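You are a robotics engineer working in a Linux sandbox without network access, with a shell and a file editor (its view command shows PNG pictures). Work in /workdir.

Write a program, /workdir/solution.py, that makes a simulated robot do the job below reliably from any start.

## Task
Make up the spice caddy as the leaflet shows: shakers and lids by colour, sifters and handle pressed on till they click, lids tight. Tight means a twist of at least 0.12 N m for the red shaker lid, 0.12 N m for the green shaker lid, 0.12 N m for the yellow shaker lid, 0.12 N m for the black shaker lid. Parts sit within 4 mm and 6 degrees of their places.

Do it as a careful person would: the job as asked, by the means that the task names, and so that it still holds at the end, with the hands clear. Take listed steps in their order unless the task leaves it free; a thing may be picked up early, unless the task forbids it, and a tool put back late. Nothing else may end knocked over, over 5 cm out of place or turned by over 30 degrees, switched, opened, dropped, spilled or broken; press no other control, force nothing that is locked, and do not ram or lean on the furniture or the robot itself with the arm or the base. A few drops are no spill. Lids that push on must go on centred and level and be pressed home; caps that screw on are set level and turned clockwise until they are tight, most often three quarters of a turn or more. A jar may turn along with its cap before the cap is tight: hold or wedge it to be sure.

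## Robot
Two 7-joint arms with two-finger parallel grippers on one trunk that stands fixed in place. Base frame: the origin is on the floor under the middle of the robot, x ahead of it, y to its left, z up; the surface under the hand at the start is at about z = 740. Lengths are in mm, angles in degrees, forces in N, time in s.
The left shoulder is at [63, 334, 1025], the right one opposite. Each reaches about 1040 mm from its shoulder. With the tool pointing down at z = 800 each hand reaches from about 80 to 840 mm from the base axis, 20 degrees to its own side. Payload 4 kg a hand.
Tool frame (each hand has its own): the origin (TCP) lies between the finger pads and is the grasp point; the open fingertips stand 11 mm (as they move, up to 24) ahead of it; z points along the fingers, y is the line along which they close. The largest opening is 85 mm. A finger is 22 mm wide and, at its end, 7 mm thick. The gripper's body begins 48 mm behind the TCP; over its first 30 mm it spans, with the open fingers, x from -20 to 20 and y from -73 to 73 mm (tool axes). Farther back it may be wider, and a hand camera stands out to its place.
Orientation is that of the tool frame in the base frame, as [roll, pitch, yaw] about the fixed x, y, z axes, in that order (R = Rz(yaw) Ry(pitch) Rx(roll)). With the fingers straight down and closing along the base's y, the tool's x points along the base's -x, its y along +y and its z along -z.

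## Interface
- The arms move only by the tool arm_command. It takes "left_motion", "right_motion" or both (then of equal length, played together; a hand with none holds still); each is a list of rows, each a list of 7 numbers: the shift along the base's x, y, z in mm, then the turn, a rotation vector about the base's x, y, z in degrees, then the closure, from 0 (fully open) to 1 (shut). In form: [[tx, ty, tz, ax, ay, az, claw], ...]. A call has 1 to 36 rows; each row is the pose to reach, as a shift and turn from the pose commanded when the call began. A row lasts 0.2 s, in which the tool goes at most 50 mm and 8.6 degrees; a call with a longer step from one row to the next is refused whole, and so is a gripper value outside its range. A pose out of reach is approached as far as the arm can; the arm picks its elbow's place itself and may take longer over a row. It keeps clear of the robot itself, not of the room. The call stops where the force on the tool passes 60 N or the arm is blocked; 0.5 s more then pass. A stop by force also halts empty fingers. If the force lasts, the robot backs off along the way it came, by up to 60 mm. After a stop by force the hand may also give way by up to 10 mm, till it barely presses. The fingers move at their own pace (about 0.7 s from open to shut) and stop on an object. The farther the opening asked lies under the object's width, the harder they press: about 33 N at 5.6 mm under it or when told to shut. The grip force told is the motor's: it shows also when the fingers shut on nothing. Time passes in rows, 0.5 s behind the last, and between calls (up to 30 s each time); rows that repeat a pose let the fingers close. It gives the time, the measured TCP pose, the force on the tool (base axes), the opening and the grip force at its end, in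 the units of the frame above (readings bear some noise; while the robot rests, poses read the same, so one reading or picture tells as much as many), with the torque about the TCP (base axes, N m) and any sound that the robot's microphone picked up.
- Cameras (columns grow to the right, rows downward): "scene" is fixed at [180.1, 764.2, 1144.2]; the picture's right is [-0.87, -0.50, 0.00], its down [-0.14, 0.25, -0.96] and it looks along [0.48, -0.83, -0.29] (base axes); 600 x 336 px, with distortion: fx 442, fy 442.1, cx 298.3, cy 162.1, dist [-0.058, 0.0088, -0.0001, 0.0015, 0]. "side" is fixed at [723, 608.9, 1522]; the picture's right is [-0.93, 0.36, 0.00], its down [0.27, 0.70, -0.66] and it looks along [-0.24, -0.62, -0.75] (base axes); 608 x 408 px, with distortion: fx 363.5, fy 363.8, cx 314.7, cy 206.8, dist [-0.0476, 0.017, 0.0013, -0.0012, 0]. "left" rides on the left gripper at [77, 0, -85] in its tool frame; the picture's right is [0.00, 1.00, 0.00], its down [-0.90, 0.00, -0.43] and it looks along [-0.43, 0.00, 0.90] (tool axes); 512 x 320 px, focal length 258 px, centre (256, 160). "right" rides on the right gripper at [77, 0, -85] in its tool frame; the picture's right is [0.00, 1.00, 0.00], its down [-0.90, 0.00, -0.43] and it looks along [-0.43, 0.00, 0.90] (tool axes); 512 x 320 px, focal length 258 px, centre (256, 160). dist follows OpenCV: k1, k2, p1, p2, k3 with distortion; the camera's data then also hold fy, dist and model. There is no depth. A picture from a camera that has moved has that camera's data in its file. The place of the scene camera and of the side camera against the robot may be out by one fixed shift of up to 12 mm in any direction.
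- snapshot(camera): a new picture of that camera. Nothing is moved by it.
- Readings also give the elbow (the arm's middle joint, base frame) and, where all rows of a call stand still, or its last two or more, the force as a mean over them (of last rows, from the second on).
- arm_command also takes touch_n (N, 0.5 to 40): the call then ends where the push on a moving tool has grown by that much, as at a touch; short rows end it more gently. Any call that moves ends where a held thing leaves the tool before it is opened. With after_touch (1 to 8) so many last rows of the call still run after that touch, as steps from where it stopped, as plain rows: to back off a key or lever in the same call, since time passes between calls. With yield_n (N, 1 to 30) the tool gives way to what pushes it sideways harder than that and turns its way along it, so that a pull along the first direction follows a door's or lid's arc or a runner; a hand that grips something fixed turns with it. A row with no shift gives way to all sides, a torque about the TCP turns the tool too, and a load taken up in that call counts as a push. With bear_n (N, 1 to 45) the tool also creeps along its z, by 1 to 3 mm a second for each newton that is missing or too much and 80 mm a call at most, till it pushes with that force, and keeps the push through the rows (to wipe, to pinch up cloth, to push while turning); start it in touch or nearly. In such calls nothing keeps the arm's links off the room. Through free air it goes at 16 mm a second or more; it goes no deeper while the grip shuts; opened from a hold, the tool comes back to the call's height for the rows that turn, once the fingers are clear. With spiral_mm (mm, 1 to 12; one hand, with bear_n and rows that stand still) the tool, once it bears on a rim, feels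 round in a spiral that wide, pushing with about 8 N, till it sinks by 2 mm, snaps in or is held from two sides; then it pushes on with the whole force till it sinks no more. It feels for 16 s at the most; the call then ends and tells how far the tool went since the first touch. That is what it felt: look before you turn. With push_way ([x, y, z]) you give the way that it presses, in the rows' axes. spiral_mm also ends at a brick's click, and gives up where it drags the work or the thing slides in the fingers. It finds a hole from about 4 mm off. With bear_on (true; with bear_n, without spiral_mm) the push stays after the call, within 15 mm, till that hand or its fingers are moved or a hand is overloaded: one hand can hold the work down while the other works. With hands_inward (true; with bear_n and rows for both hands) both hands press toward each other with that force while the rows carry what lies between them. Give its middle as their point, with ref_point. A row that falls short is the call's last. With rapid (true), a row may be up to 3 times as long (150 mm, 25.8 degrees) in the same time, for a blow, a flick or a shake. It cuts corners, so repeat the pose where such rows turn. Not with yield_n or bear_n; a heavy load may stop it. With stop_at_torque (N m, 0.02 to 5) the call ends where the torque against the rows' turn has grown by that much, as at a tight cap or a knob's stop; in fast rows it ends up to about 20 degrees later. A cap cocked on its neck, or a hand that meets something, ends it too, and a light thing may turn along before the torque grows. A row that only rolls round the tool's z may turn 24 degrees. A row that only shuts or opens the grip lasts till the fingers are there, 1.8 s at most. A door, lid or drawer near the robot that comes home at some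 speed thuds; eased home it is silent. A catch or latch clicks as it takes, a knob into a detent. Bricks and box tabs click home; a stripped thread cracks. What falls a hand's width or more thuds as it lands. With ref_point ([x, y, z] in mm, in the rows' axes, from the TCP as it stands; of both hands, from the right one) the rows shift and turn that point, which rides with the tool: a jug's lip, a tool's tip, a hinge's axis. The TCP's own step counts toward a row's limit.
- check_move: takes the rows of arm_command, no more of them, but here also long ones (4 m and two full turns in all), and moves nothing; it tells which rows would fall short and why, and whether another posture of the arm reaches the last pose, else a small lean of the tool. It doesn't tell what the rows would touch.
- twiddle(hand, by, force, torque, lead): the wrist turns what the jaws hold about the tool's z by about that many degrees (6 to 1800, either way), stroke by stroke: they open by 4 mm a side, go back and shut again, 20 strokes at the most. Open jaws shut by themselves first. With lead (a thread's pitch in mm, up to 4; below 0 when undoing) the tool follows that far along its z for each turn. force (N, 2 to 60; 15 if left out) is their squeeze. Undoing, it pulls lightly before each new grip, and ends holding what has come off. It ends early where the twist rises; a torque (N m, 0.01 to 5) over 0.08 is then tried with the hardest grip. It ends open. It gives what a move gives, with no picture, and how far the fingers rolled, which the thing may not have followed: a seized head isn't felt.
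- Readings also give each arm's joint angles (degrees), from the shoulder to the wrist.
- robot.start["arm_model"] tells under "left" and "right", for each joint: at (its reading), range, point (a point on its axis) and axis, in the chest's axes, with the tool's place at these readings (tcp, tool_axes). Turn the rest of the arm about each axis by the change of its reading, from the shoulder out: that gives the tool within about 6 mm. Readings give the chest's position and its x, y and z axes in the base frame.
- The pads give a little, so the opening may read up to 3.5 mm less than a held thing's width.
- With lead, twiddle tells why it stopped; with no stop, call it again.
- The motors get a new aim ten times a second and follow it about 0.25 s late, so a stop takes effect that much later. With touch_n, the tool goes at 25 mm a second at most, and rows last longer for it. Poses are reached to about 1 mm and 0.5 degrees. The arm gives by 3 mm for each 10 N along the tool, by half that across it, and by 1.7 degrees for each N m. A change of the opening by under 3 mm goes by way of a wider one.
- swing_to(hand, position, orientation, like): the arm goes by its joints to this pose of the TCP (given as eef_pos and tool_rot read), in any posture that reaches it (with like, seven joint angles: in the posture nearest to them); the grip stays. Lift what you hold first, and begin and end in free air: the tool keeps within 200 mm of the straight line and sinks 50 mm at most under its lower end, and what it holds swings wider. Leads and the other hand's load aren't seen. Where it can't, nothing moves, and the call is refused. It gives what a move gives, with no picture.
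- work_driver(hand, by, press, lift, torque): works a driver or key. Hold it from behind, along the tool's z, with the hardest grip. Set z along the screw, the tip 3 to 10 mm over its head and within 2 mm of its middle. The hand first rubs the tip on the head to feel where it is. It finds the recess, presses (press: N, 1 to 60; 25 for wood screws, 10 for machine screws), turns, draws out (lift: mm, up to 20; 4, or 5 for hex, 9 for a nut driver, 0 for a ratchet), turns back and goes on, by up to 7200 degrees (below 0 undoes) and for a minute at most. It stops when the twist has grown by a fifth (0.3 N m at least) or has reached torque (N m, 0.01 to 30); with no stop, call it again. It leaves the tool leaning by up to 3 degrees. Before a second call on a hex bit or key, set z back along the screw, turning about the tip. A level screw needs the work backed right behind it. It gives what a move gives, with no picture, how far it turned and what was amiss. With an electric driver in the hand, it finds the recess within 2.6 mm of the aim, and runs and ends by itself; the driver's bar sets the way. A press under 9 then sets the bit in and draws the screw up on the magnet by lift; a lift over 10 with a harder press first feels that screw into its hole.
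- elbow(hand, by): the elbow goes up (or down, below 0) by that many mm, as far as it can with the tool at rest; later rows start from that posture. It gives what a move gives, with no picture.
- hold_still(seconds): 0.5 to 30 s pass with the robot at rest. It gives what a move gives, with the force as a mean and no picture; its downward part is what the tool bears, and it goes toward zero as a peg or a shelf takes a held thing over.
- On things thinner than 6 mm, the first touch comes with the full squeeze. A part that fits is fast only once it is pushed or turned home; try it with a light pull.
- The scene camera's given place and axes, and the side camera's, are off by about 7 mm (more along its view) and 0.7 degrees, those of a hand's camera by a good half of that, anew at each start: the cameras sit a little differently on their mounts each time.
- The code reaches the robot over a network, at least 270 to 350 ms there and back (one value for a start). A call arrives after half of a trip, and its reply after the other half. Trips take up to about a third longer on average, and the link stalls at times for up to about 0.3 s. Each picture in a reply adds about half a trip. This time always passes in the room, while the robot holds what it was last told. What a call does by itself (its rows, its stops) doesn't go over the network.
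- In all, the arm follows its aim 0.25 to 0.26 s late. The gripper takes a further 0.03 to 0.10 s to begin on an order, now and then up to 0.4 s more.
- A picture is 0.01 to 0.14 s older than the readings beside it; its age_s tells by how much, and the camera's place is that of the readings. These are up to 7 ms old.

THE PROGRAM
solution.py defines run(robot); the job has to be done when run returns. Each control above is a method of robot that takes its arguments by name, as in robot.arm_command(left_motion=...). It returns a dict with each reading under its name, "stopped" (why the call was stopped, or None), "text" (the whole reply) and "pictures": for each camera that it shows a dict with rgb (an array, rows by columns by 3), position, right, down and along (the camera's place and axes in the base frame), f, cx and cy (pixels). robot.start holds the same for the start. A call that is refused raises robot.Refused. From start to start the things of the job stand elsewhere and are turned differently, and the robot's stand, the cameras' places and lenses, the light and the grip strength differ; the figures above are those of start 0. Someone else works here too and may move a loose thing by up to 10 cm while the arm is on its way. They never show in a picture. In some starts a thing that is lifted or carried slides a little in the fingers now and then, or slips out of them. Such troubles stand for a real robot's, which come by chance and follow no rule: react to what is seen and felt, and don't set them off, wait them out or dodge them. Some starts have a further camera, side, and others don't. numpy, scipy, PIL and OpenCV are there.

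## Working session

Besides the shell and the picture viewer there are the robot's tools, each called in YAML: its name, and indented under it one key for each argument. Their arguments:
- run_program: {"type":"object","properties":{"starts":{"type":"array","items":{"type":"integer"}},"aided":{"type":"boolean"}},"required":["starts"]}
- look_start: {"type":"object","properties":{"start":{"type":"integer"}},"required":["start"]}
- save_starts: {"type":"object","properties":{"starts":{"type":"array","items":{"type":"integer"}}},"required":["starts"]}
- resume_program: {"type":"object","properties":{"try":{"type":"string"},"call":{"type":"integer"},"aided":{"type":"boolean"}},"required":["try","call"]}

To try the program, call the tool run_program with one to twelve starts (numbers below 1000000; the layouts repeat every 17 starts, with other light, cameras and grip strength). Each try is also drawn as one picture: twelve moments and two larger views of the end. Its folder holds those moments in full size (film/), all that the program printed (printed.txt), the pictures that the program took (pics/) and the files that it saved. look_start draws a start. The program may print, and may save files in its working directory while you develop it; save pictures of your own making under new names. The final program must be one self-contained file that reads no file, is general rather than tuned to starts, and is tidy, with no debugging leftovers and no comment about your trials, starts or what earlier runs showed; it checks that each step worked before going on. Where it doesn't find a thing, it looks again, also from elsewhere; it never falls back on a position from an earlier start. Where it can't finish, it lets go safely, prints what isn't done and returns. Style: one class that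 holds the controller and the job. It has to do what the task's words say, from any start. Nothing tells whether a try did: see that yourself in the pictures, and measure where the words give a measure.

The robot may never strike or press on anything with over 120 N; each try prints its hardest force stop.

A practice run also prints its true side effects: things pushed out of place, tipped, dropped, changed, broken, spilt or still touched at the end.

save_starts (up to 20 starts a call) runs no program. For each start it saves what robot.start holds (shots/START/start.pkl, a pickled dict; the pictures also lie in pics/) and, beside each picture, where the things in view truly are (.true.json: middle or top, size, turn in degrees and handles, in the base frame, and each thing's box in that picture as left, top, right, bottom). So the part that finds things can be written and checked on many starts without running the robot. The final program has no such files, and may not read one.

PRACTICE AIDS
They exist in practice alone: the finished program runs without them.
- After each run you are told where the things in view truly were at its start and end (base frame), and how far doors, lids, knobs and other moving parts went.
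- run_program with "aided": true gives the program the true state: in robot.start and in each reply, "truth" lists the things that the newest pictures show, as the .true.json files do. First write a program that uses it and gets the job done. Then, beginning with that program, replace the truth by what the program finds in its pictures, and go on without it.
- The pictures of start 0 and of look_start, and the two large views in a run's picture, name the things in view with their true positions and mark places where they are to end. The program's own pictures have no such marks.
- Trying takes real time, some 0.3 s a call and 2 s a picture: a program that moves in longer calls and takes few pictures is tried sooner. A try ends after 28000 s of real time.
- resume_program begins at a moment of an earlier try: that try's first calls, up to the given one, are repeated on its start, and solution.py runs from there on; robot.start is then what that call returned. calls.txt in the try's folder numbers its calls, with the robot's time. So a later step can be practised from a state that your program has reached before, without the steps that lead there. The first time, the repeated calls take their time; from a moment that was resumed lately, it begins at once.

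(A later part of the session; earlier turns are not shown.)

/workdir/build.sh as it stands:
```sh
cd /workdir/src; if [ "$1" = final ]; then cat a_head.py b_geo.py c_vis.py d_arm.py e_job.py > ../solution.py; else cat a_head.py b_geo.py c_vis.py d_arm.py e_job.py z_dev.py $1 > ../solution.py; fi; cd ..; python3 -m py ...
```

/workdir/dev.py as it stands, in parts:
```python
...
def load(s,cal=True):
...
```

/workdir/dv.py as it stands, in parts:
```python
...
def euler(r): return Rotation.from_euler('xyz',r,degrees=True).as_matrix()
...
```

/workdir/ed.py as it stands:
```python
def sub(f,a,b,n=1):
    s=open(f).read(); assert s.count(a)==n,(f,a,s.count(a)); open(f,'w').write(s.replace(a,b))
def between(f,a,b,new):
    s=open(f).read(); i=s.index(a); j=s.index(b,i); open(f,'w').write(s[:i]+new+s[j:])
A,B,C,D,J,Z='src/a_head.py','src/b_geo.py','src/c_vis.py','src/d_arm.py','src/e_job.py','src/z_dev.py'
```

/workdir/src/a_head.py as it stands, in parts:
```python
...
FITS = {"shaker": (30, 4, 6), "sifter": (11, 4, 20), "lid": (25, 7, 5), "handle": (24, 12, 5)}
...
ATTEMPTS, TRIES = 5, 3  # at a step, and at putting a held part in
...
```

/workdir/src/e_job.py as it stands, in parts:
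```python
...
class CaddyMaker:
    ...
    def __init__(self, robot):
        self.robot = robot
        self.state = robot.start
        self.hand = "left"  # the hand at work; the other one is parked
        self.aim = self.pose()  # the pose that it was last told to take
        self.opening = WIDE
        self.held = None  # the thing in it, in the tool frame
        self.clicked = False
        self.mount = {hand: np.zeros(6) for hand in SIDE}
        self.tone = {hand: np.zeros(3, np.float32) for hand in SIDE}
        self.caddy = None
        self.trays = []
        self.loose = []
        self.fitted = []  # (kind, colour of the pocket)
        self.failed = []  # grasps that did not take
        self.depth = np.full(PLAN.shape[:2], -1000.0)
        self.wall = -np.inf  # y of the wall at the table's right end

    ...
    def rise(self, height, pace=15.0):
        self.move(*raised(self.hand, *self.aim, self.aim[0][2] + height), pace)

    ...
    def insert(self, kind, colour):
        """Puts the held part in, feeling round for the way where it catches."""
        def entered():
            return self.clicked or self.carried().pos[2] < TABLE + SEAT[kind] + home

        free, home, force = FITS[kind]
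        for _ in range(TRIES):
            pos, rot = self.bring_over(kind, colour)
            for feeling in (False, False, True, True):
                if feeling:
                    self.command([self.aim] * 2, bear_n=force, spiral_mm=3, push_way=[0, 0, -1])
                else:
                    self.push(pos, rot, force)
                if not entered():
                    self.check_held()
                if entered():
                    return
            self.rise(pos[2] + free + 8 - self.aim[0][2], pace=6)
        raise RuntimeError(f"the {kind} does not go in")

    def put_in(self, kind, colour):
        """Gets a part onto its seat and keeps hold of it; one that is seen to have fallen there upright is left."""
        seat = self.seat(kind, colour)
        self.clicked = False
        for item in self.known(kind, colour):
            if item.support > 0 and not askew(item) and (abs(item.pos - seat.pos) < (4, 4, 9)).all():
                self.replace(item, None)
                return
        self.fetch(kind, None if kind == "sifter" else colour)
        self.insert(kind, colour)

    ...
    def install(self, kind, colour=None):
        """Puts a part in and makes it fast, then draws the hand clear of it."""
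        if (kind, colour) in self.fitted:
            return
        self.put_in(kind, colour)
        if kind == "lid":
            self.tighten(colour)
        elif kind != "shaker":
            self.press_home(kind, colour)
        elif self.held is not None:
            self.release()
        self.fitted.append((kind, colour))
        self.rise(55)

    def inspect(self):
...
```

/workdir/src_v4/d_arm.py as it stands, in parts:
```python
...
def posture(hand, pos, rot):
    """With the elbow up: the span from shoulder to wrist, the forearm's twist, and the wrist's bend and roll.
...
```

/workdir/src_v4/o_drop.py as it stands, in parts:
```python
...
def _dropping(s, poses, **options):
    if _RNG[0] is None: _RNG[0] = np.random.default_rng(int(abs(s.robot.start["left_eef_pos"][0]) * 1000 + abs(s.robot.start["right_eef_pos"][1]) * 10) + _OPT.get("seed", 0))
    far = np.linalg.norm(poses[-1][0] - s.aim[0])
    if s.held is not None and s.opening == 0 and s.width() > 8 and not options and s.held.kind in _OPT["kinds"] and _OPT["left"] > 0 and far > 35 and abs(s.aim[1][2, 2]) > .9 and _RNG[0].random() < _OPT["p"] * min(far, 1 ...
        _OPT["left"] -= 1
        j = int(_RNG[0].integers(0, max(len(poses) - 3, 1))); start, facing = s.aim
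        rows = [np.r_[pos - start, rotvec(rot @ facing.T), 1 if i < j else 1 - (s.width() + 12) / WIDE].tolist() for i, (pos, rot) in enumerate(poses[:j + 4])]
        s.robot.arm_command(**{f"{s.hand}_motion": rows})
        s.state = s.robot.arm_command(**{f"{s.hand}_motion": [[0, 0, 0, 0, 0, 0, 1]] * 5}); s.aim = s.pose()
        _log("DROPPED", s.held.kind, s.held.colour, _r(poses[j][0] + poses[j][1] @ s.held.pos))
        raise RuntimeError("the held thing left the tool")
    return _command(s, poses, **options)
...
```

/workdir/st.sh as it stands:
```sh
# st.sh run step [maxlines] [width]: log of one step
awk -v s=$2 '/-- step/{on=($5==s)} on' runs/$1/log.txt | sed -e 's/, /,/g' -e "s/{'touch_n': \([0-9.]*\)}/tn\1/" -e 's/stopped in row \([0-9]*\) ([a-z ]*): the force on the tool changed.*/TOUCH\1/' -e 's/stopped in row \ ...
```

```bash
cd /workdir && python3 - <<'EOF'
import pickle,glob,collections
c=collections.Counter()
for f in sorted(glob.glob('runs/01[234]_*/replies.pkl')):
    for n,k,o in pickle.load(open(f,'rb')):
        if isinstance(o,str): continue
        for l in o['text'].split('\n'):
            if 'heard' in l: c[n,l]+=1
print(c)
from ed import *
sub(J,'''        self.clicked = False
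        for item in self.known''','''        for item in self.known''')
sub(J,'''        free, home, force = FITS[kind]
        for _ in range(TRIES):''','''        free, home, force = FITS[kind]
        self.clicked = False
        for _ in range(TRIES):''')
sub(J,'''        self.fitted.append((kind, colour))
        self.rise(55)''','''        self.fitted.append((kind, colour))
        self.clicked = False
        self.rise(55)''')
EOF
cat src/o_data.py; grep -n "DROPPED\|TRUTH\|!!\|refound" runs/013_start89/log.txt | cut -c1-200 | head; cat runs/013_start89/printed.txt | head
```

```text
Counter({('arm_command', 'heard: snap'): 93, ('arm_command', 'heard: thud'): 15, ('arm_command', 'heard: thud, thud'): 1})
_OPT.update(kinds=CAPS, left=0, p=0.45, skip=range(7, 17))
def _survey_drops(s):
    for kind in CAPS:
        for colour in POCKETS:
            _OPT["left"] = 1
            try:
                s.fetch(kind, colour if kind == "lid" else None)
                pos, rot = s.holding_pose(s.seat(kind, colour).pos + UP * 36, 90 * SIDE[s.hand])
                s.travel(pos, rot)
                _log("DROPPED over seat", kind); s.grip(s.width() + 12)
            except RuntimeError as e: print(e)
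            _OPT["left"] = 0
            if s.held is not None:
                fallen, s.held = s.carried(), None
                s.look_from(middle(fallen), 180, (70, 130))
                _log("TRUTH", [(u["name"], u["centre"], u["tilt"]) for u in _TRUTH[0] if u["name"].endswith(kind) and "centre" in u])
    for hand in SIDE: s.use(hand); s.scan()
_park = CaddyMaker.run
def _run(s):
    _park(s); _survey_drops(s)
CaddyMaker.run = _run
120:286 108 !! the left hand stopped in row 7 (left hand): the held thing left the tool; the commanded pose is now the measur
125:297 113 refound shaker green [528.2, 414.5, 740.0] z[0.0, -0.0, 1.0] y-44.1 s0.84 r0.62 ERR[-0.8, -0.5, 0.0] tilt 0/0
163:367 143 !! the left hand stopped in row 9 (left hand): the held thing left the tool; the commanded pose is now the measur
168:377 148 refound shaker yellow [770.5, 435.1, 744.0] z[-0.0, 0.0, 1.0] y4.4 s0.59 r0.32 ERR[110.5, 93.1, 14.0] tilt 0/90
188:434 175 !! the yellow shaker is not to be seen
200:468 192 !! the yellow shaker is not to be seen
218:502 207 DROPPED sifter None [484.1, -2.0, 864.5]
222:510 212 TRUTH [('white sifter', [650.0, -80.0, 749.0], 0), ('white sifter', [574.0, -108.0, 745.0], 0), ('white sifter', [650.0, -200.0, 749.0], 0), ('white sifter', [522.0, -113.0, 745.0], 0)]
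237:536 225 DROPPED sifter None [457.4, 15.7, 864.5]
241:544 230 TRUTH [('white sifter', [650.0, -80.0, 749.0], 0), ('white sifter', [574.0, -108.0, 745.0], 0), ('white sifter', [471.0, -1.0, 779.0], 0), ('white sifter', [522.0, -113.0, 745.0], 0)]
fit_shaker green: the left hand stopped in row 7 (left hand): the held thing left the tool; the commanded pose is now the measured one
fit_shaker yellow: the left hand stopped in row 9 (left hand): the held thing left the tool; the commanded pose is now the measured one
fit_shaker yellow: the yellow shaker is not to be seen
fit_shaker yellow: the yellow shaker is not to be seen
not done: fit_shaker yellow
not done: fit_shaker black
not done: fit_sifter red
not done: fit_sifter green
not done: fit_sifter yellow
not done: fit_sifter black
```

```bash
cd /workdir && sed -i 's/far = np.linalg.norm(poses\[-1\]\[0\] - s.aim\[0\])/far = np.linalg.norm((poses[-1][0] - s.aim[0]) * (1, 1, _OPT.get("vert", 1)))/' src/o_drop.py && cat > src/o_topple.py <<'EOF'
_OPT.update(kinds=("shaker",), left=0, p=1.0, vert=0, skip=range(7, 17))
def _hook(s, step): _OPT["left"] = int(3 <= step <= 6)
_OPT["hook"] = _hook
EOF
sh build.sh "o_drop.py o_topple.py"
```

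```text
1684 solution.py
```

run_program:
  starts: [70,72,76,81,84,89]
  aided: true

```text
start 70: the program ran to its end; ended at 1126 s after 394 calls; force stops 0; side effects: none; picture: runs/015_start70/film.png
truly, at the start (base frame, mm): spice caddy middle [654.0, 76.0, 757.0], turned -90.0 degrees; paprika shaker middle [691.0, 294.0, 788.0], turned -119.0 degrees; oregano shaker middle [608.0, 402.0, 788.0], turned -89.0 degrees; garlic shaker middle [482.0, 306.0, 784.0], turned 125.0 degrees; pepper shaker middle [672.0, 429.0, 788.0], turned 103.0 degrees; white sifter middle [502.0, -56.0, 745.0], turned -99.0 degrees; red shaker lid middle [688.0, -208.0, 756.0], turned 91.0 degrees; white sifter middle [522.0, -147.0, 745.0], turned -136.0 degrees; green shaker lid middle [710.0, -78.0, 756.0], turned 143.0 degrees; white sifter middle [533.0, -227.0, 745.0], turned 115.0 degrees; yellow shaker lid middle [710.0, -316.0, 756.0], turned -121.0 degrees; white sifter middle [604.0, -266.0, 749.0], turned 91.0 degrees; black shaker lid middle [688.0, -148.0, 756.0], turned 91.0 degrees; caddy handle middle [608.0, -393.0, 758.0], turned 69.0 degrees; lid tray middle [648.0, -206.0, 754.0], turned -89.0 degrees; shaker tray middle [659.0, 358.0, 746.0], turned -85.0 degrees
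truly, at the end (base frame, mm): spice caddy middle [457.0, 106.0, 757.0], turned -90.0 degrees; paprika shaker middle [411.0, 152.0, 792.0], turned -91.0 degrees; oregano shaker middle [411.0, 60.0, 792.0], turned 0.0 degrees; garlic shaker middle [503.0, 152.0, 792.0], turned -90.0 degrees; pepper shaker middle [502.0, 60.0, 792.0], turned 180.0 degrees; white sifter middle [502.0, -56.0, 745.0], turned -99.0 degrees; red shaker lid middle [688.0, -208.0, 756.0], turned 91.0 degrees; white sifter middle [522.0, -147.0, 745.0], turned -136.0 degrees; green shaker lid middle [710.0, -78.0, 756.0], turned 143.0 degrees; white sifter middle [533.0, -227.0, 745.0], turned 115.0 degrees; yellow shaker lid middle [710.0, -316.0, 756.0], turned -121.0 degrees; white sifter middle [604.0, -266.0, 749.0], turned 91.0 degrees; black shaker lid middle [688.0, -148.0, 756.0], turned 91.0 degrees; caddy handle middle [608.0, -393.0, 758.0], turned 69.0 degrees; lid tray middle [648.0, -206.0, 754.0], turned -89.0 degrees; shaker tray middle [659.0, 358.0, 746.0], turned -85.0 degrees
setback in install shaker red (the held thing left the tool)
setback in install shaker green (the held thing left the tool)
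setback in install shaker yellow (the held thing left the tool)
setback in install shaker black (the held thing left the tool)
fitted 4 t 1126.0 calls 395 real 1382

start 72: the program ran to its end; ended at 1361 s after 498 calls; force stops 0; side effects: shaker paprika was dropped, not set down; shaker pepper was dropped, not set down; shaker oregano was dropped, not set down; picture: runs/015_start72/film.png
truly, at the start (base frame, mm): spice caddy middle [699.0, 66.0, 757.0], turned -90.0 degrees; paprika shaker middle [734.0, 328.0, 788.0], turned -51.0 degrees; oregano shaker middle [533.0, 410.0, 784.0], turned -129.0 degrees; garlic shaker middle [658.0, 293.0, 788.0], turned -84.0 degrees; pepper shaker middle [758.0, 417.0, 788.0], turned 94.0 degrees; white sifter middle [650.0, -80.0, 749.0], turned 90.0 degrees; red shaker lid middle [735.0, -202.0, 756.0], turned 90.0 degrees; white sifter middle [574.0, -108.0, 745.0], turned -74.0 degrees; green shaker lid middle [735.0, -82.0, 756.0], turned 90.0 degrees; white sifter middle [650.0, -200.0, 749.0], turned 90.0 degrees; yellow shaker lid middle [735.0, -262.0, 756.0], turned 90.0 degrees; white sifter middle [555.0, -203.0, 745.0], turned 107.0 degrees; black shaker lid middle [735.0, -142.0, 756.0], turned 90.0 degrees; caddy handle middle [779.0, -326.0, 764.0], turned -86.0 degrees; lid tray middle [695.0, -200.0, 754.0], turned -90.0 degrees
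truly, at the end (base frame, mm): spice caddy middle [482.0, 85.0, 757.0], turned -91.0 degrees; paprika shaker middle [437.0, 131.0, 792.0], turned -90.0 degrees; oregano shaker middle [436.0, 39.0, 792.0], turned 179.0 degrees; garlic shaker middle [530.0, 130.0, 792.0], turned 179.0 degrees; pepper shaker middle [528.0, 38.0, 792.0], turned 89.0 degrees; white sifter middle [650.0, -80.0, 749.0], turned 90.0 degrees; red shaker lid middle [735.0, -202.0, 756.0], turned 90.0 degrees; white sifter middle [574.0, -108.0, 745.0], turned -74.0 degrees; green shaker lid middle [735.0, -82.0, 756.0], turned 90.0 degrees; white sifter middle [650.0, -200.0, 749.0], turned 90.0 degrees; yellow shaker lid middle [735.0, -262.0, 756.0], turned 90.0 degrees; white sifter middle [555.0, -203.0, 745.0], turned 107.0 degrees; black shaker lid middle [735.0, -142.0, 756.0], turned 90.0 degrees; caddy handle middle [779.0, -326.0, 764.0], turned -86.0 degrees; lid tray middle [695.0, -200.0, 754.0], turned -90.0 degrees; shaker tray middle [701.0, 343.0, 746.0], turned -86.0 degrees
setback in install shaker red (the held thing left the tool)
setback in install shaker green (the held thing left the tool)
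setback in install shaker green (the left hand stopped in row 7 (left hand): the held thing left the tool; the commanded pose is now the measured one)
setback in install shaker green (the shaker does not go in)
setback in install shaker yellow (the held thing left the tool)
setback in install shaker black (the held thing left the tool)
setback in install shaker black (the left hand stopped in row 7 (left hand): the held thing left the tool; the commanded pose is now the measured one)
setback in install shaker black (the left hand fell short of its aim)
fitted 4 t 1360.5 calls 499 real 1645

start 76: the program ran to its end; ended at 982 s after 386 calls; force stops 0; side effects: shaker pepper is still touched; shaker paprika was dropped, not set down; shaker oregano was dropped, not set down; shaker pepper was dropped, not set down; picture: runs/015_start76/film.png
truly, at the start (base frame, mm): spice caddy middle [596.0, 157.0, 757.0], turned -90.0 degrees; paprika shaker middle [619.0, 432.0, 788.0], turned -136.0 degrees; oregano shaker middle [532.0, 529.0, 784.0], turned 81.0 degrees; garlic shaker middle [572.0, 347.0, 788.0], turned 138.0 degrees; pepper shaker middle [742.0, 497.0, 784.0], turned 140.0 degrees; white sifter middle [550.0, -30.0, 749.0], turned 90.0 degrees; red shaker lid middle [635.0, -152.0, 756.0], turned 90.0 degrees; white sifter middle [550.0, -90.0, 749.0], turned 90.0 degrees; green shaker lid middle [635.0, -32.0, 756.0], turned 90.0 degrees; white sifter middle [550.0, -150.0, 749.0], turned 90.0 degrees; yellow shaker lid middle [635.0, -212.0, 756.0], turned 90.0 degrees; white sifter middle [463.0, -227.0, 745.0], turned -95.0 degrees; black shaker lid middle [721.0, -110.0, 752.0], turned 138.0 degrees; caddy handle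 middle [595.0, -265.0, 819.0], turned 90.0 degrees; lid tray middle [595.0, -150.0, 754.0], turned -90.0 degrees; shaker tray middle [595.0, 400.0, 746.0], turned -90.0 degrees
truly, at the end (base frame, mm): spice caddy middle [406.0, 147.0, 757.0], turned -90.0 degrees; paprika shaker middle [361.0, 193.0, 792.0], turned -180.0 degrees; oregano shaker middle [360.0, 101.0, 792.0], turned 0.0 degrees; garlic shaker middle [453.0, 192.0, 792.0], turned -90.0 degrees; pepper shaker middle [613.0, 158.0, 848.0], turned 66.0 degrees; white sifter middle [550.0, -30.0, 749.0], turned 90.0 degrees; red shaker lid middle [635.0, -152.0, 756.0], turned 90.0 degrees; white sifter middle [550.0, -90.0, 749.0], turned 90.0 degrees; green shaker lid middle [635.0, -32.0, 756.0], turned 90.0 degrees; white sifter middle [550.0, -150.0, 749.0], turned 90.0 degrees; yellow shaker lid middle [635.0, -212.0, 756.0], turned 90.0 degrees; white sifter middle [463.0, -227.0, 745.0], turned -95.0 degrees; black shaker lid middle [721.0, -110.0, 752.0], turned 138.0 degrees; caddy handle middle [595.0, -265.0, 819.0], turned 90.0 degrees; caddy leaflet middle [840.0, 169.0, 873.0], turned -92.0 degrees; shaker tray middle [595.0, 400.0, 746.0], turned -90.0 degrees
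setback in install shaker red (the held thing left the tool)
setback in install shaker green (the held thing left the tool)
setback in install shaker yellow (the held thing left the tool)
setback in install shaker black (the held thing left the tool)
setback in install shaker black (the left hand fell short of its aim)
setback in install shaker black (the left hand fell short of its aim)
setback in install shaker black (the left hand fell short of its aim)
setback in install shaker black (the left hand fell short of its aim)
not done: install shaker black
not done: install sifter red
not done: install sifter green
not done: install sifter yellow
not done: install sifter black
not done: install lid red
not done: install lid green
not done: install lid yellow
not done: install lid black
not done: install handle
not done: inspect
fitted 3 t 982.1 calls 387 real 1097

start 81: the program ran to its end; ended at 893 s after 343 calls; force stops 0; side effects: none; picture: runs/015_start81/film.png
truly, at the start (base frame, mm): spice caddy middle [643.0, -16.0, 757.0], turned -7.0 degrees; paprika shaker middle [688.0, 171.0, 788.0], turned -93.0 degrees; oregano shaker middle [558.0, 403.0, 784.0], turned -28.0 degrees; garlic shaker middle [570.0, 180.0, 788.0], turned 165.0 degrees; pepper shaker middle [698.0, 267.0, 788.0], turned -98.0 degrees; white sifter middle [503.0, -166.0, 745.0], turned 107.0 degrees; red shaker lid middle [697.0, -315.0, 756.0], turned 86.0 degrees; white sifter middle [505.0, -248.0, 745.0], turned -91.0 degrees; green shaker lid middle [724.0, -192.0, 756.0], turned 8.0 degrees; white sifter middle [496.0, -358.0, 745.0], turned 55.0 degrees; yellow shaker lid middle [713.0, -413.0, 756.0], turned 171.0 degrees; white sifter middle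 [598.0, -391.0, 749.0], turned 174.0 degrees; black shaker lid middle [701.0, -255.0, 756.0], turned 86.0 degrees; caddy handle middle [606.0, -520.0, 756.0], turned -18.0 degrees; lid tray middle [657.0, -311.0, 754.0], turned -94.0 degrees; shaker tray middle [645.0, 224.0, 746.0], turned -96.0 degrees
truly, at the end (base frame, mm): spice caddy middle [486.0, 4.0, 757.0], turned -7.0 degrees; paprika shaker middle [436.0, -35.0, 792.0], turned -7.0 degrees; oregano shaker middle [526.0, -46.0, 792.0], turned -97.0 degrees; garlic shaker middle [447.0, 55.0, 792.0], turned -97.0 degrees; pepper shaker middle [538.0, 44.0, 792.0], turned 82.0 degrees; white sifter middle [503.0, -166.0, 745.0], turned 107.0 degrees; red shaker lid middle [697.0, -315.0, 756.0], turned 86.0 degrees; white sifter middle [505.0, -248.0, 745.0], turned -91.0 degrees; green shaker lid middle [724.0, -192.0, 756.0], turned 8.0 degrees; white sifter middle [496.0, -358.0, 745.0], turned 55.0 degrees; yellow shaker lid middle [713.0, -413.0, 756.0], turned 171.0 degrees; white sifter middle [598.0, -391.0, 749.0], turned 174.0 degrees; black shaker lid middle [701.0, -255.0, 756.0], turned 86.0 degrees; caddy handle middle [606.0, -520.0, 756.0], turned -18.0 degrees; lid tray middle [657.0, -311.0, 754.0], turned -94.0 degrees; shaker tray middle [643.0, 225.0, 746.0], turned -97.0 degrees
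setback in install shaker red (the held thing left the tool)
setback in install shaker green (the held thing left the tool)
setback in install shaker yellow (the held thing left the tool)
setback in install shaker black (the held thing left the tool)
fitted 4 t 892.8 calls 344 real 1019

start 84: the program ran to its end; ended at 1148 s after 417 calls; force stops 0; side effects: none; picture: runs/015_start84/film.png
truly, at the start (base frame, mm): spice caddy middle [571.0, 108.0, 757.0], turned 140.0 degrees; paprika shaker middle [660.0, 283.0, 788.0], turned 2.0 degrees; oregano shaker middle [548.0, 371.0, 788.0], turned -92.0 degrees; garlic shaker middle [547.0, 302.0, 788.0], turned -88.0 degrees; pepper shaker middle [629.0, 367.0, 788.0], turned -64.0 degrees; white sifter middle [550.0, -80.0, 749.0], turned 90.0 degrees; red shaker lid middle [635.0, -202.0, 756.0], turned 90.0 degrees; white sifter middle [550.0, -140.0, 749.0], turned 90.0 degrees; green shaker lid middle [623.0, -75.0, 756.0], turned 27.0 degrees; white sifter middle [550.0, -200.0, 749.0], turned 90.0 degrees; yellow shaker lid middle [635.0, -262.0, 756.0], turned 90.0 degrees; white sifter middle [550.0, -260.0, 749.0], turned 90.0 degrees; black shaker lid middle [739.0, -161.0, 752.0], turned 75.0 degrees; caddy handle middle [567.0, -344.0, 762.0], turned 25.0 degrees; lid tray middle [595.0, -200.0, 754.0], turned -90.0 degrees; shaker tray middle [595.0, 350.0, 746.0], turned -90.0 degrees
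truly, at the end (base frame, mm): spice caddy middle [452.0, 108.0, 757.0], turned 139.0 degrees; paprika shaker middle [518.0, 112.0, 792.0], turned -131.0 degrees; oregano shaker middle [447.0, 173.0, 792.0], turned -40.0 degrees; garlic shaker middle [458.0, 42.0, 792.0], turned -40.0 degrees; pepper shaker middle [387.0, 102.0, 792.0], turned -41.0 degrees; white sifter middle [550.0, -80.0, 749.0], turned 90.0 degrees; red shaker lid middle [635.0, -202.0, 756.0], turned 90.0 degrees; white sifter middle [550.0, -140.0, 749.0], turned 90.0 degrees; green shaker lid middle [623.0, -75.0, 756.0], turned 27.0 degrees; white sifter middle [550.0, -200.0, 749.0], turned 90.0 degrees; yellow shaker lid middle [635.0, -262.0, 756.0], turned 90.0 degrees; white sifter middle [550.0, -260.0, 749.0], turned 90.0 degrees; black shaker lid middle [739.0, -161.0, 752.0], turned 75.0 degrees; caddy handle middle [567.0, -344.0, 762.0], turned 25.0 degrees; lid tray middle [595.0, -200.0, 754.0], turned -90.0 degrees; shaker tray middle [595.0, 350.0, 746.0], turned -90.0 degrees
setback in install shaker red (the held thing left the tool)
setback in install shaker red (the left hand stopped in row 3 (left hand): the held thing left the tool; the commanded pose is now the measured one)
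setback in install shaker green (the held thing left the tool)
setback in install shaker yellow (the held thing left the tool)
setback in install shaker black (the held thing left the tool)
fitted 4 t 1147.4 calls 418 real 1340

start 89: the program ran to its end; ended at 1761 s after 588 calls; force stops 0; side effects: shaker pepper was dropped, not set down; shaker oregano was dropped, not set down; shaker paprika was dropped, not set down; picture: runs/015_start89/film.png
truly, at the start (base frame, mm): spice caddy middle [699.0, 66.0, 757.0], turned -90.0 degrees; paprika shaker middle [734.0, 328.0, 788.0], turned -51.0 degrees; oregano shaker middle [533.0, 410.0, 784.0], turned -129.0 degrees; garlic shaker middle [658.0, 293.0, 788.0], turned -84.0 degrees; pepper shaker middle [758.0, 417.0, 788.0], turned 94.0 degrees; white sifter middle [650.0, -80.0, 749.0], turned 90.0 degrees; red shaker lid middle [735.0, -202.0, 756.0], turned 90.0 degrees; white sifter middle [574.0, -108.0, 745.0], turned -74.0 degrees; green shaker lid middle [735.0, -82.0, 756.0], turned 90.0 degrees; white sifter middle [650.0, -200.0, 749.0], turned 90.0 degrees; yellow shaker lid middle [735.0, -262.0, 756.0], turned 90.0 degrees; white sifter middle [555.0, -203.0, 745.0], turned 107.0 degrees; black shaker lid middle [735.0, -142.0, 756.0], turned 90.0 degrees; caddy handle middle [779.0, -326.0, 764.0], turned -86.0 degrees; lid tray middle [695.0, -200.0, 754.0], turned -90.0 degrees; shaker tray middle [702.0, 345.0, 746.0], turned -86.0 degrees
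truly, at the end (base frame, mm): spice caddy middle [482.0, 85.0, 757.0], turned -90.0 degrees; paprika shaker middle [436.0, 131.0, 792.0], turned 90.0 degrees; oregano shaker middle [436.0, 39.0, 792.0], turned 180.0 degrees; garlic shaker middle [528.0, 131.0, 792.0], turned -91.0 degrees; pepper shaker middle [528.0, 39.0, 792.0], turned 90.0 degrees; white sifter middle [650.0, -80.0, 749.0], turned 90.0 degrees; red shaker lid middle [735.0, -202.0, 756.0], turned 90.0 degrees; white sifter middle [574.0, -108.0, 745.0], turned -74.0 degrees; green shaker lid middle [735.0, -82.0, 756.0], turned 90.0 degrees; white sifter middle [650.0, -200.0, 749.0], turned 90.0 degrees; yellow shaker lid middle [735.0, -262.0, 756.0], turned 90.0 degrees; white sifter middle [555.0, -203.0, 745.0], turned 107.0 degrees; black shaker lid middle [735.0, -142.0, 756.0], turned 90.0 degrees; caddy handle middle [779.0, -326.0, 764.0], turned -86.0 degrees; lid tray middle [695.0, -200.0, 754.0], turned -90.0 degrees; shaker tray middle [702.0, 345.0, 746.0], turned -86.0 degrees
setback in install shaker red (the held thing left the tool)
setback in install shaker red (the fingers do not get round the shaker)
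setback in install shaker red (the red shaker is not to be seen)
setback in install shaker red (the fingers do not get round the shaker)
setback in install shaker green (the held thing left the tool)
setback in install shaker yellow (the held thing left the tool)
setback in install shaker black (the held thing left the tool)
fitted 4 t 1761.3 calls 589 real 2164
```

```bash
cd /workdir; for s in 70 72 76 81 84 89; do echo "== $s"; grep "DROPPED\|refound\|!!\|REFUSED\|set_down" runs/015_start$s/log.txt | sed -e 's/, /,/g' -e 's/== set_down/SD/' -e 's/shaker //' | grep -v "the held thing left the tool$" | cut -d' ' -f2- | cut -c1-125 | tr '\n' '|' | sed 's/|\([0-9]* DROP\)/\n\1/g'; echo; done
```

```text
== 70
92 DROPPED red [445.8,169.8,803.0]|99 refound red [475.2,187.2,774.0] z[-0.0,0.0,1.0] y4.9 s0.85 r0.62 ERR[0.2,0.2,0.0] tilt 0/0
126 DROPPED green [450.2,128.4,867.0]|140 refound green [485.6,136.3,797.0] z[1.0,-0.026,0.0] y61.4 s0.68 r0.70 ERR[-0.4,0.2,0.0] tilt 90/90|150 SD|170 SD
208 DROPPED yellow [501.3,161.8,803.0]|232 refound yellow [511.5,120.2,774.0] z[0.0,-0.0,1.0] y-1.0 s0.43 r0.31 ERR[8.5,-16.8,23.0] tilt 0/54|259 refound yellow [497.9,96.0,797.0] z[0.161,0.987,-0.0] y-24.9 s0.38 r0.31 ERR[2.0,2.4,2.0] tilt 90/54|282 refound yellow [504.8,104.2,797.0] z[-0.028,1.0,-0.0] y-96.5 s0.47 r0.35 ERR[0.6,11.1,2.0] tilt 90/54|292 SD|320 refound yellow [715.4,190.7,763.0] z[-0.622,-0.783,-0.0] y107.8 s0.69 r0.68 ERR[0.1,0.2,0.0] tilt 90/90|330 SD
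367 DROPPED black [610.8,295.2,867.0]|374 refound black [619.9,320.0,744.0] z[-0.0,-0.0,1.0] y41.4 s0.90 r0.69 ERR[-0.1,-0.0,0.0] tilt 0/0|
== 72
92 DROPPED red [723.4,320.6,866.9]|99 refound red [747.4,325.4,744.0] z[-0.0,-0.0,1.0] y40.8 s0.88 r0.68 ERR[0.4,-1.6,0.0] tilt 0/0
130 DROPPED green [522.8,372.5,866.9]|137 refound green [525.7,385.0,740.0] z[-0.0,-0.0,1.0] y-43.6 s0.92 r0.80 ERR[-0.3,-0.0,0.0] tilt 0/0|148 !! the left hand stopped in row 7 (left hand): the held thing left the tool; the commanded pose is now the measur|155 refound green [511.3,380.0,740.0] z[0.0,-0.0,1.0] y40.5 s0.82 r0.64 ERR[0.3,0.0,0.0] tilt 0/0|206 !! the does not go in|206 SD|232 refound green [504.4,288.3,740.0] z[-0.0,-0.0,1.0] y-29.3 s0.85 r0.69 ERR[-0.6,0.3,0.0] tilt 0/0
262 DROPPED yellow [628.6,255.8,803.0]|276 refound yellow [635.5,260.2,767.0] z[-0.095,0.996,-0.0] y-67.1 s0.67 r0.69 ERR[-0.7,0.0,0.0] tilt 90/90|286 SD|303 SD
340 DROPPED black [705.8,346.1,867.0]|354 refound black [689.8,369.8,768.4] z[0.141,0.985,0.1] y116.4 s0.67 r0.65 ERR[-1.0,-0.9,0.8] tilt 84/83|366 SD|385 SD|402 SD|422 !! the left hand stopped in row 7 (left hand): the held thing left the tool; the commanded pose is now the measur|432 refound black [492.1,503.6,763.0] z[0.994,-0.11,-0.0] y-137.9 s0.69 r0.67 ERR[-0.1,-0.3,0.0] tilt 90/90|441 !! the left hand fell short of its aim|451 SD|469 SD|
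== 76
92 DROPPED red [504.0,325.9,867.0]|106 refound red [475.5,306.3,763.0] z[-0.898,-0.44,0.0] y-63.9 s0.63 r0.58 ERR[0.0,-0.1,0.0] tilt 90/90|116 SD|133 SD
171 DROPPED green [460.3,350.8,867.0]|185 refound green [438.3,371.0,763.0] z[-0.964,0.265,-0.0] y-105.4 s0.73 r0.74 ERR[-0.1,-0.3,0.0] tilt 90/90|195 SD|212 SD
250 DROPPED yellow [454.7,195.9,803.0]|250 SD|253 !! the left hand met something on its way down
284 DROPPED black [623.1,342.6,867.0]|298 refound black [605.1,360.7,767.0] z[-0.781,0.624,-0.0] y-64.7 s0.68 r0.59 ERR[-0.3,0.2,0.0] tilt 90/90|308 SD|330 !! the left hand fell short of its aim|330 SD|349 !! the left hand fell short of its aim|349 SD|368 !! the left hand fell short of its aim|368 SD|387 !! the left hand fell short of its aim|
== 81
92 DROPPED red [463.1,-13.2,803.0]|99 refound red [476.9,-5.7,774.0] z[-0.0,-0.0,1.0] y19.3 s0.68 r0.54 ERR[-0.1,-0.7,0.0] tilt 0/0
127 DROPPED green [527.5,-36.8,867.0]|141 refound green [736.5,-22.8,763.0] z[-0.921,-0.391,0.0] y-77.8 s0.64 r0.67 ERR[-0.0,-0.0,0.0] tilt 90/90|151 SD
189 DROPPED yellow [454.7,64.0,803.0]|189 SD|211 refound yellow [435.7,243.1,740.0] z[-0.0,-0.0,1.0] y-3.4 s0.64 r0.56 ERR[1.7,3.1,0.0] tilt 0/0
242 DROPPED black [563.7,81.0,803.0]|256 refound black [562.5,168.6,769.6] z[0.148,0.989,-0.017] y-28.2 s0.61 r0.50 ERR[-0.9,0.2,1.9] tilt 91/90|266 SD|284 SD|301 SD|317 SD|
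== 84
92 DROPPED red [525.0,122.4,803.0]|93 !! the left hand stopped in row 3 (left hand): the held thing left the tool; the commanded pose is now the measur|103 refound red [547.4,133.4,774.0] z[0.0,0.0,1.0] y-25.7 s0.86 r0.69 ERR[0.4,0.4,0.0] tilt 0/0|139 refound green [548.2,371.2,744.0] z[-0.0,-0.0,1.0] y-2.2 s0.84 r0.66 ERR[0.2,0.2,0.0] tilt 0/0|155 refound green [548.1,371.3,744.0] z[-0.0,-0.0,1.0] y-2.2 s0.81 r0.63 ERR[0.1,0.3,0.0] tilt 0/0
171 DROPPED green [495.6,266.5,867.2]|178 refound green [501.9,276.4,744.0] z[0.0,-0.0,1.0] y26.8 s0.62 r0.49 ERR[0.9,1.4,-8.0] tilt 0/5|200 refound green [500.9,275.7,744.0] z[0.0,0.0,1.0] y27.5 s0.57 r0.46 ERR[-0.1,0.7,-8.0] tilt 0/5
229 DROPPED yellow [521.2,228.5,867.0]|243 refound yellow [589.2,232.4,763.0] z[-0.233,-0.972,0.0] y-115.3 s0.69 r0.67 ERR[-0.1,-0.4,0.0] tilt 90/90|253 SD|271 SD
310 DROPPED black [494.5,220.7,867.0]|324 refound black [401.2,131.1,797.0] z[0.021,-1.0,-0.0] y59.9 s0.66 r0.58 ERR[-0.8,0.1,0.0] tilt 90/90|334 SD|354 SD|379 refound black [681.4,195.3,763.0] z[-0.507,-0.862,-0.0] y37.7 s0.66 r0.67 ERR[-0.9,-0.6,0.0] tilt 90/90|389 SD|
== 89
92 DROPPED red [602.0,240.2,867.0]|99 refound red [510.9,203.6,740.0] z[-0.0,-0.0,1.0] y-3.0 s0.50 r0.34 ERR[-3.1,-3.4,3.0] tilt 0/67|110 refound red [511.0,203.5,740.0] z[-0.0,-0.0,1.0] y-3.4 s0.51 r0.34 ERR[-3.0,-3.5,3.0] tilt 0/67|121 refound red [510.2,202.9,740.0] z[0.0,0.0,1.0] y-2.1 s0.52 r0.34 ERR[-3.8,-4.1,3.0] tilt 0/67|132 refound red [511.6,203.7,740.0] z[-0.0,-0.0,1.0] y-4.1 s0.48 r0.31 ERR[-2.4,-3.3,3.0] tilt 0/67|147 refound red [511.4,203.8,740.0] z[-0.0,-0.0,1.0] y-4.3 s0.52 r0.34 ERR[-2.6,-3.2,3.0] tilt 0/67|147 !! the fingers do not get round the shaker|158 refound red [511.1,203.2,740.0] z[0.0,-0.0,1.0] y-3.2 s0.53 r0.36 ERR[-2.9,-3.8,3.0] tilt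 0/67|169 refound red [511.5,204.0,740.0] z[0.0,-0.0,1.0] y-4.7 s0.53 r0.35 ERR[-2.5,-3.0,3.0] tilt 0/67|189 refound red [523.1,251.9,767.0] z[-0.209,-0.946,0.247] y-57.6 s0.48 r0.35 ERR[-0.1,3.3,-3.2] tilt 76/67|233 !! the red is not to be seen|258 refound red [510.9,203.4,740.0] z[-0.0,0.0,1.0] y-3.0 s0.50 r0.32 ERR[-3.1,-3.6,3.0] tilt 0/67|269 refound red [511.5,196.9,740.0] z[-0.0,0.0,1.0] y-3.0 s0.56 r0.36 ERR[-2.5,-10.1,3.0] tilt 0/67|287 refound red [503.6,166.6,803.7] z[0.212,0.875,-0.435] y173.0 s0.67 r0.40 ERR[-1.1,-1.9,3.5] tilt 116/67|298 refound red [511.4,196.6,740.0] z[0.0,0.0,1.0] y-3.1 s0.56 r0.36 ERR[-2.6,-10.4,3.0] tilt 0/67|316 refound red [511.1,203.3,740.0] z[-0.0,0.0,1.0] y-3.4 s0.49 r0.32 ERR[-2.9,-3.7,3.0] tilt 0/67|316 !! the fingers do not get round the shaker|333 refound red [514.3,227.5,740.0] z[0.0,0.0,1.0] y-11.4 s0.51 r0.31 ERR[0.3,20.5,3.0] tilt 0/67|346 refound red [510.2,197.2,740.0] z[0.0,0.0,1.0] y-4.1 s0.55 r0.33 ERR[-3.8,-9.8,3.0] tilt 0/67|356 SD|382 refound red [504.2,332.8,763.0] z[-0.066,-0.998,0.0] y-132.7 s0.68 r0.68 ERR[0.3,-0.1,0.0] tilt 90/90|400 refound red [464.7,284.1,763.0] z[-0.023,-1.0,0.0] y-57.8 s0.74 r0.72 ERR[-0.3,0.1,0.0] tilt 90/90|410 SD
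448 DROPPED green [530.4,397.6,867.0]|455 refound green [533.6,410.5,740.0] z[-0.0,-0.0,1.0] y-43.8 s0.89 r0.72 ERR[-0.4,0.5,0.0] tilt 0/0|487 refound yellow [665.5,301.6,744.0] z[-0.0,-0.0,1.0] y3.8 s0.67 r0.56 ERR[-0.5,0.6,0.0] tilt 0/0
500 DROPPED yellow [642.3,273.4,803.0]|507 refound yellow [657.6,285.9,744.0] z[-0.0,-0.0,1.0] y7.3 s0.80 r0.67 ERR[-0.4,-0.1,0.0] tilt 0/0
535 DROPPED black [704.0,346.3,867.0]|549 refound black [682.5,364.7,767.0] z[-0.684,0.729,-0.0] y-136.8 s0.50 r0.51 ERR[-0.6,0.8,0.0] tilt 90/90|559 SD|
```

```bash
cd /workdir && tail -32 runs/015_start76/log.txt | sed -e 's/, /,/g' | cut -c1-230
```

```text
  934 362 arm_c l [622.0,160.1,801.2] [180.0,-0.0,-30.0] F [-0.0,-0.0,-0.0] w 64.2 {'touch_n': 4}
934 363 settle shaker black [620.6,160.0,740.1] z[0.004,-0.002,1.0] y150.6 s0.86 r0.65 ERR[-0.2,-0.1,0.1] tilt 0/0 d [-0.1,-0.3,0.0] 0.6
  937 364 arm_c l [621.8,159.7,801.6] [180.0,-0.0,-30.0] F [-1.0,0.0,3.0] w 46.1 
937 364 plan shaker [621.0,160.1,800.9] yaw -210 lean 0 open 64.0 room 9.0 worth 14.9 True
  939 365 arm_c l [621.5,159.8,829.7] [180.0,-0.0,-30.0] F [-0.0,-0.0,-1.0] w 46.1 
939 366 in_hand shaker black [620.4,160.2,768.2] z[0.006,0.001,1.0] y150.0 s0.85 r0.61 ERR[-0.4,0.2,0.2] tilt 0/0 tool [-1.3,0.0,61.4] d [-0.0,0.0,-0.0] [0.0,-0.0,-0.0]
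  942 367 arm_c l [622.0,160.0,864.3] [180.0,-0.0,-30.0] F [0.0,-0.0,-2.0] w 46.1 
  943 368 arm_c l [614.6,158.9,865.4] [180.0,-0.0,-25.0] F [-0.0,-1.0,-1.0] w 46.1  left hand out of reach,approached as far as the arm can: row 2 (row 2: joint 5,7 at its end (1 is at the shoulder); short by 4.0 mm and 3.0 degree
943 368 !! the left hand fell short of its aim
943 368 == set_down
  947 369 arm_c l [620.2,158.7,865.1] [-180.0,-0.0,-30.0] F [0.0,-1.0,-2.0] w 46.1 
  950 370 arm_c l [620.1,158.9,832.5] [-180.0,-0.0,-30.0] F [-1.0,-1.0,-1.0] w 46.1 {'touch_n': 6}
950 371 in_hand shaker black [619.4,159.5,771.1] z[-0.001,-0.004,1.0] y150.0 s0.84 r0.60 ERR[0.3,0.4,0.1] tilt 0/0 tool [-1.3,0.0,61.4] d [-0.0,-0.0,-0.0] [0.0,-0.0,-0.0]
  953 372 arm_c l [620.1,159.0,828.6] [-180.0,-0.0,-30.0] F [-1.0,-1.0,-2.0] w 46.1 
  956 373 arm_c l [620.5,159.6,805.7] [-180.0,-0.0,-30.0] F [-1.0,0.0,-1.0] w 46.1 {'touch_n': 3}
  958 374 arm_c l [620.7,159.8,801.8] [-180.0,-0.0,-30.0] F [0.0,0.0,0.0] w 46.1 {'touch_n': 3} stopped in row 8 (left hand): the force on the tool changed by as much as was asked; the commanded pose now lies on the row's line,as 
  960 375 arm_c l [620.7,159.8,801.8] [-180.0,-0.0,-30.0] F [-0.0,0.0,-1.0] w 57.4 
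  962 376 arm_c l [620.0,158.8,851.7] [-180.0,-0.0,-30.0] F [0.0,-0.0,0.0] w 57.4 
962 376 == install shaker black
  964 377 arm_c l [620.1,159.8,860.4] [-180.0,-0.0,-30.0] F [1.0,-0.0,-0.0] w 57.4 
  966 378 arm_c l [619.2,160.0,860.1] [-180.0,-0.0,-30.0] F [-0.0,0.0,-0.0] w 64.1 
966 379 settle shaker black [620.5,160.6,740.1] z[-0.001,-0.004,1.0] y149.2 s0.96 r0.63 ERR[0.4,0.5,0.1] tilt 0/0 d [0.5,0.2,0.0] -0.8
  968 380 arm_c l [619.3,160.0,852.0] [-180.0,0.0,-31.0] F [0.0,0.0,0.0] w 64.1 
  973 381 arm_c l [619.9,160.6,801.6] [-180.0,0.0,-31.0] F [1.0,-0.0,-0.0] w 64.1 {'touch_n': 4}
973 382 settle shaker black [620.1,160.6,740.1] z[-0.001,-0.004,1.0] y149.8 s0.84 r0.61 ERR[0.0,0.4,0.1] tilt 0/0 d [-0.4,-0.0,-0.0] 0.6
  976 383 arm_c l [620.0,160.5,801.9] [-180.0,0.0,-31.0] F [-0.0,-0.0,-0.0] w 46.4 
976 383 plan shaker [620.4,160.4,800.9] yaw -211 lean 0 open 64.0 room 9.0 worth 14.9 True
  978 384 arm_c l [619.8,160.3,828.9] [-180.0,0.0,-31.0] F [-0.0,-0.0,-2.0] w 46.4 
978 385 in_hand shaker black [619.9,160.4,767.1] z[0.0,-0.002,1.0] y149.2 s0.87 r0.63 ERR[-0.1,0.3,0.1] tilt 0/0 tool [0.1,-0.0,61.8] d [0.0,-0.0,-0.0] [0.0,-0.0,-0.0]
  981 386 arm_c l [620.3,159.6,865.5] [-180.0,0.0,-31.0] F [0.0,-1.0,-1.0] w 46.4 
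  982 387 arm_c l [612.9,158.3,866.0] [180.0,0.0,-25.0] F [1.0,0.0,-1.0] w 46.4  left hand out of reach,approached as far as the arm can: row 3 (row 3: joint 5,7 at its end (1 is at the shoulder); short by 14.0 mm and 9.0 degrees
982 387 !! the left hand fell short of its aim
```

```bash
cd /workdir && cat > jt.py <<'EOF'
import pickle,sys,numpy as np
exec(open('dv.py').read())
R=pickle.load(open(f'runs/{sys.argv[1]}/replies.pkl','rb'))
for n in range(int(sys.argv[2]),int(sys.argv[3])+1):
    name,k,o=R[n-1]
    if name=='snapshot' or isinstance(o,str): continue
    h=k.get('hand') or ('left' if 'left_motion' in k else 'right')
    p=posture(h,np.array(o[h+'_eef_pos']),euler(o[h+'_tool_rot']))
    print(n,h[0],np.round(o[h+'_eef_pos']).astype(int).tolist(),np.round(o[h+'_tool_rot']).astype(int).tolist(),'J',np.round(o[h+'_joint angles']).astype(int).tolist(),f'span{p.span:.0f} tw{p.twist:.0f} b{p.bend:.0f} roll{p.roll:.0f}','SHORT' if 'short by' in o['text'] else '')
print([j['range'] for j in R[0][2]['arm_model']['left']['joints']] if 'joints' in R[0][2]['arm_model']['left'] else R[0][2]['arm_model']['left'].keys())
EOF
python3 jt.py 015_start76 298 332; python3 jt.py 015_start72 432 445
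```

```text
299 l [562, 396, 920] [180, -40, -38] J [-21, 28, 10, 113, -66, 46, 119] span418 tw62 b42 roll116 
300 l [562, 396, 850] [-180, -40, -38] J [-24, 36, 6, 116, -79, 40, 136] span398 tw77 b37 roll135 
301 l [563, 395, 824] [-180, -40, -38] J [-25, 39, 5, 117, -84, 39, 142] span396 tw83 b36 roll142 
303 l [562, 394, 817] [180, -40, -39] J [-26, 41, 4, 117, -85, 40, 145] span396 tw84 b37 roll144 
304 l [562, 395, 774] [180, -40, -39] J [-27, 47, 3, 117, -93, 39, 154] span396 tw92 b37 roll154 
306 l [563, 396, 775] [-180, -40, -39] J [-26, 47, 3, 117, -92, 39, 154] span396 tw92 b36 roll154 
307 l [564, 397, 802] [-180, -40, -39] J [-26, 43, 4, 117, -87, 39, 147] span397 tw86 b36 roll147 
309 l [562, 394, 843] [-180, -40, -39] J [-25, 37, 5, 116, -80, 40, 138] span398 tw78 b37 roll137 
310 l [615, 153, 844] [180, 51, -120] J [58, 60, 33, 77, -154, -59, -114] span581 tw54 b71 roll49 
311 l [615, 153, 844] [180, 51, -120] J [58, 60, 33, 77, -154, -59, -114] span581 tw54 b71 roll49 
312 l [616, 154, 828] [180, 51, -120] J [58, 62, 32, 77, -154, -58, -116] span581 tw54 b70 roll48 
314 l [617, 154, 823] [180, 51, -120] J [58, 62, 32, 77, -154, -57, -116] span581 tw54 b70 roll47 
315 l [617, 154, 800] [180, 51, -120] J [58, 65, 32, 77, -154, -56, -117] span583 tw55 b69 roll45 
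316 l [617, 154, 795] [180, 51, -120] J [58, 65, 32, 77, -154, -56, -118] span583 tw55 b69 roll45 
317 l [617, 154, 795] [180, 51, -120] J [58, 65, 32, 77, -154, -56, -118] span583 tw55 b69 roll45 
318 l [617, 155, 846] [180, 51, -120] J [58, 60, 32, 77, -152, -59, -115] span582 tw54 b71 roll49 
319 l [618, 154, 868] [180, 51, -120] J [57, 58, 32, 77, -152, -61, -114] span584 tw53 b73 roll51 
320 l [620, 160, 868] [180, 0, -30] J [14, 46, -6, 70, -175, -64, -170] span604 tw0 b64 roll13 
321 l [620, 160, 861] [180, 0, -30] J [14, 47, -6, 71, -175, -62, -170] span602 tw0 b62 roll13 
323 l [622, 162, 851] [-180, 0, -31] J [14, 48, -6, 71, -175, -61, -169] span601 tw0 b61 roll14 
324 l [623, 162, 801] [-180, 0, -31] J [14, 51, -6, 73, -174, -55, -170] span592 tw0 b55 roll14 
326 l [622, 162, 802] [-180, 0, -31] J [14, 51, -6, 73, -174, -56, -170] span593 tw0 b56 roll14 
327 l [622, 161, 829] [-180, 0, -31] J [14, 49, -6, 72, -174, -59, -170] span597 tw0 b59 roll14 
329 l [621, 162, 864] [-180, 0, -31] J [13, 47, -7, 70, -175, -64, -170] span604 tw0 b63 roll14 
330 l [613, 159, 865] [180, 0, -25] J [14, 46, -5, 72, -176, -62, -175] span597 tw0 b62 roll8 SHORT
331 l [621, 160, 865] [-180, 0, -30] J [13, 47, -7, 70, -175, -64, -170] span605 tw0 b63 roll13 
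332 l [621, 160, 833] [-180, 0, -30] J [14, 49, -7, 72, -174, -60, -171] span598 tw0 b59 roll13 
dict_keys(['at', 'range', 'point', 'axis', 'slides', 'tcp', 'tool_axes'])
433 l [538, 499, 921] [-180, 40, -6] J [-9, 64, 14, 35, 4, 118, 26] span702 tw14 b118 roll21 
434 l [536, 498, 845] [180, 40, -6] J [-9, 68, 13, 40, 3, 109, 24] span692 tw13 b110 roll19 
435 l [536, 499, 820] [180, 40, -6] J [-9, 70, 12, 41, 3, 107, 23] span690 tw12 b107 roll18 
437 l [536, 499, 812] [180, 40, -6] J [-9, 71, 12, 41, 3, 106, 23] span690 tw12 b107 roll18 
438 l [537, 498, 769] [180, 40, -6] J [-9, 74, 12, 41, 3, 103, 22] span691 tw12 b103 roll17 
440 l [536, 498, 822] [180, 40, -7] J [-9, 70, 12, 40, 3, 108, 23] span692 tw12 b108 roll19 
441 l [538, 499, 918] [-180, 40, -6] J [-9, 64, 13, 36, 5, 117, 26] span701 tw13 b118 roll21 SHORT
442 l [542, 497, 919] [180, 0, -6] J [-14, 34, 8, 84, -6, 63, 30] span551 tw0 b63 roll26 
443 l [542, 498, 844] [179, 0, -6] J [-15, 39, 7, 90, -7, 52, 32] span528 tw1 b52 roll26 
444 l [541, 497, 818] [179, 0, -6] J [-15, 42, 7, 91, -7, 48, 32] span521 tw1 b48 roll26 
dict_keys(['at', 'range', 'point', 'axis', 'slides', 'tcp', 'tool_axes'])
```

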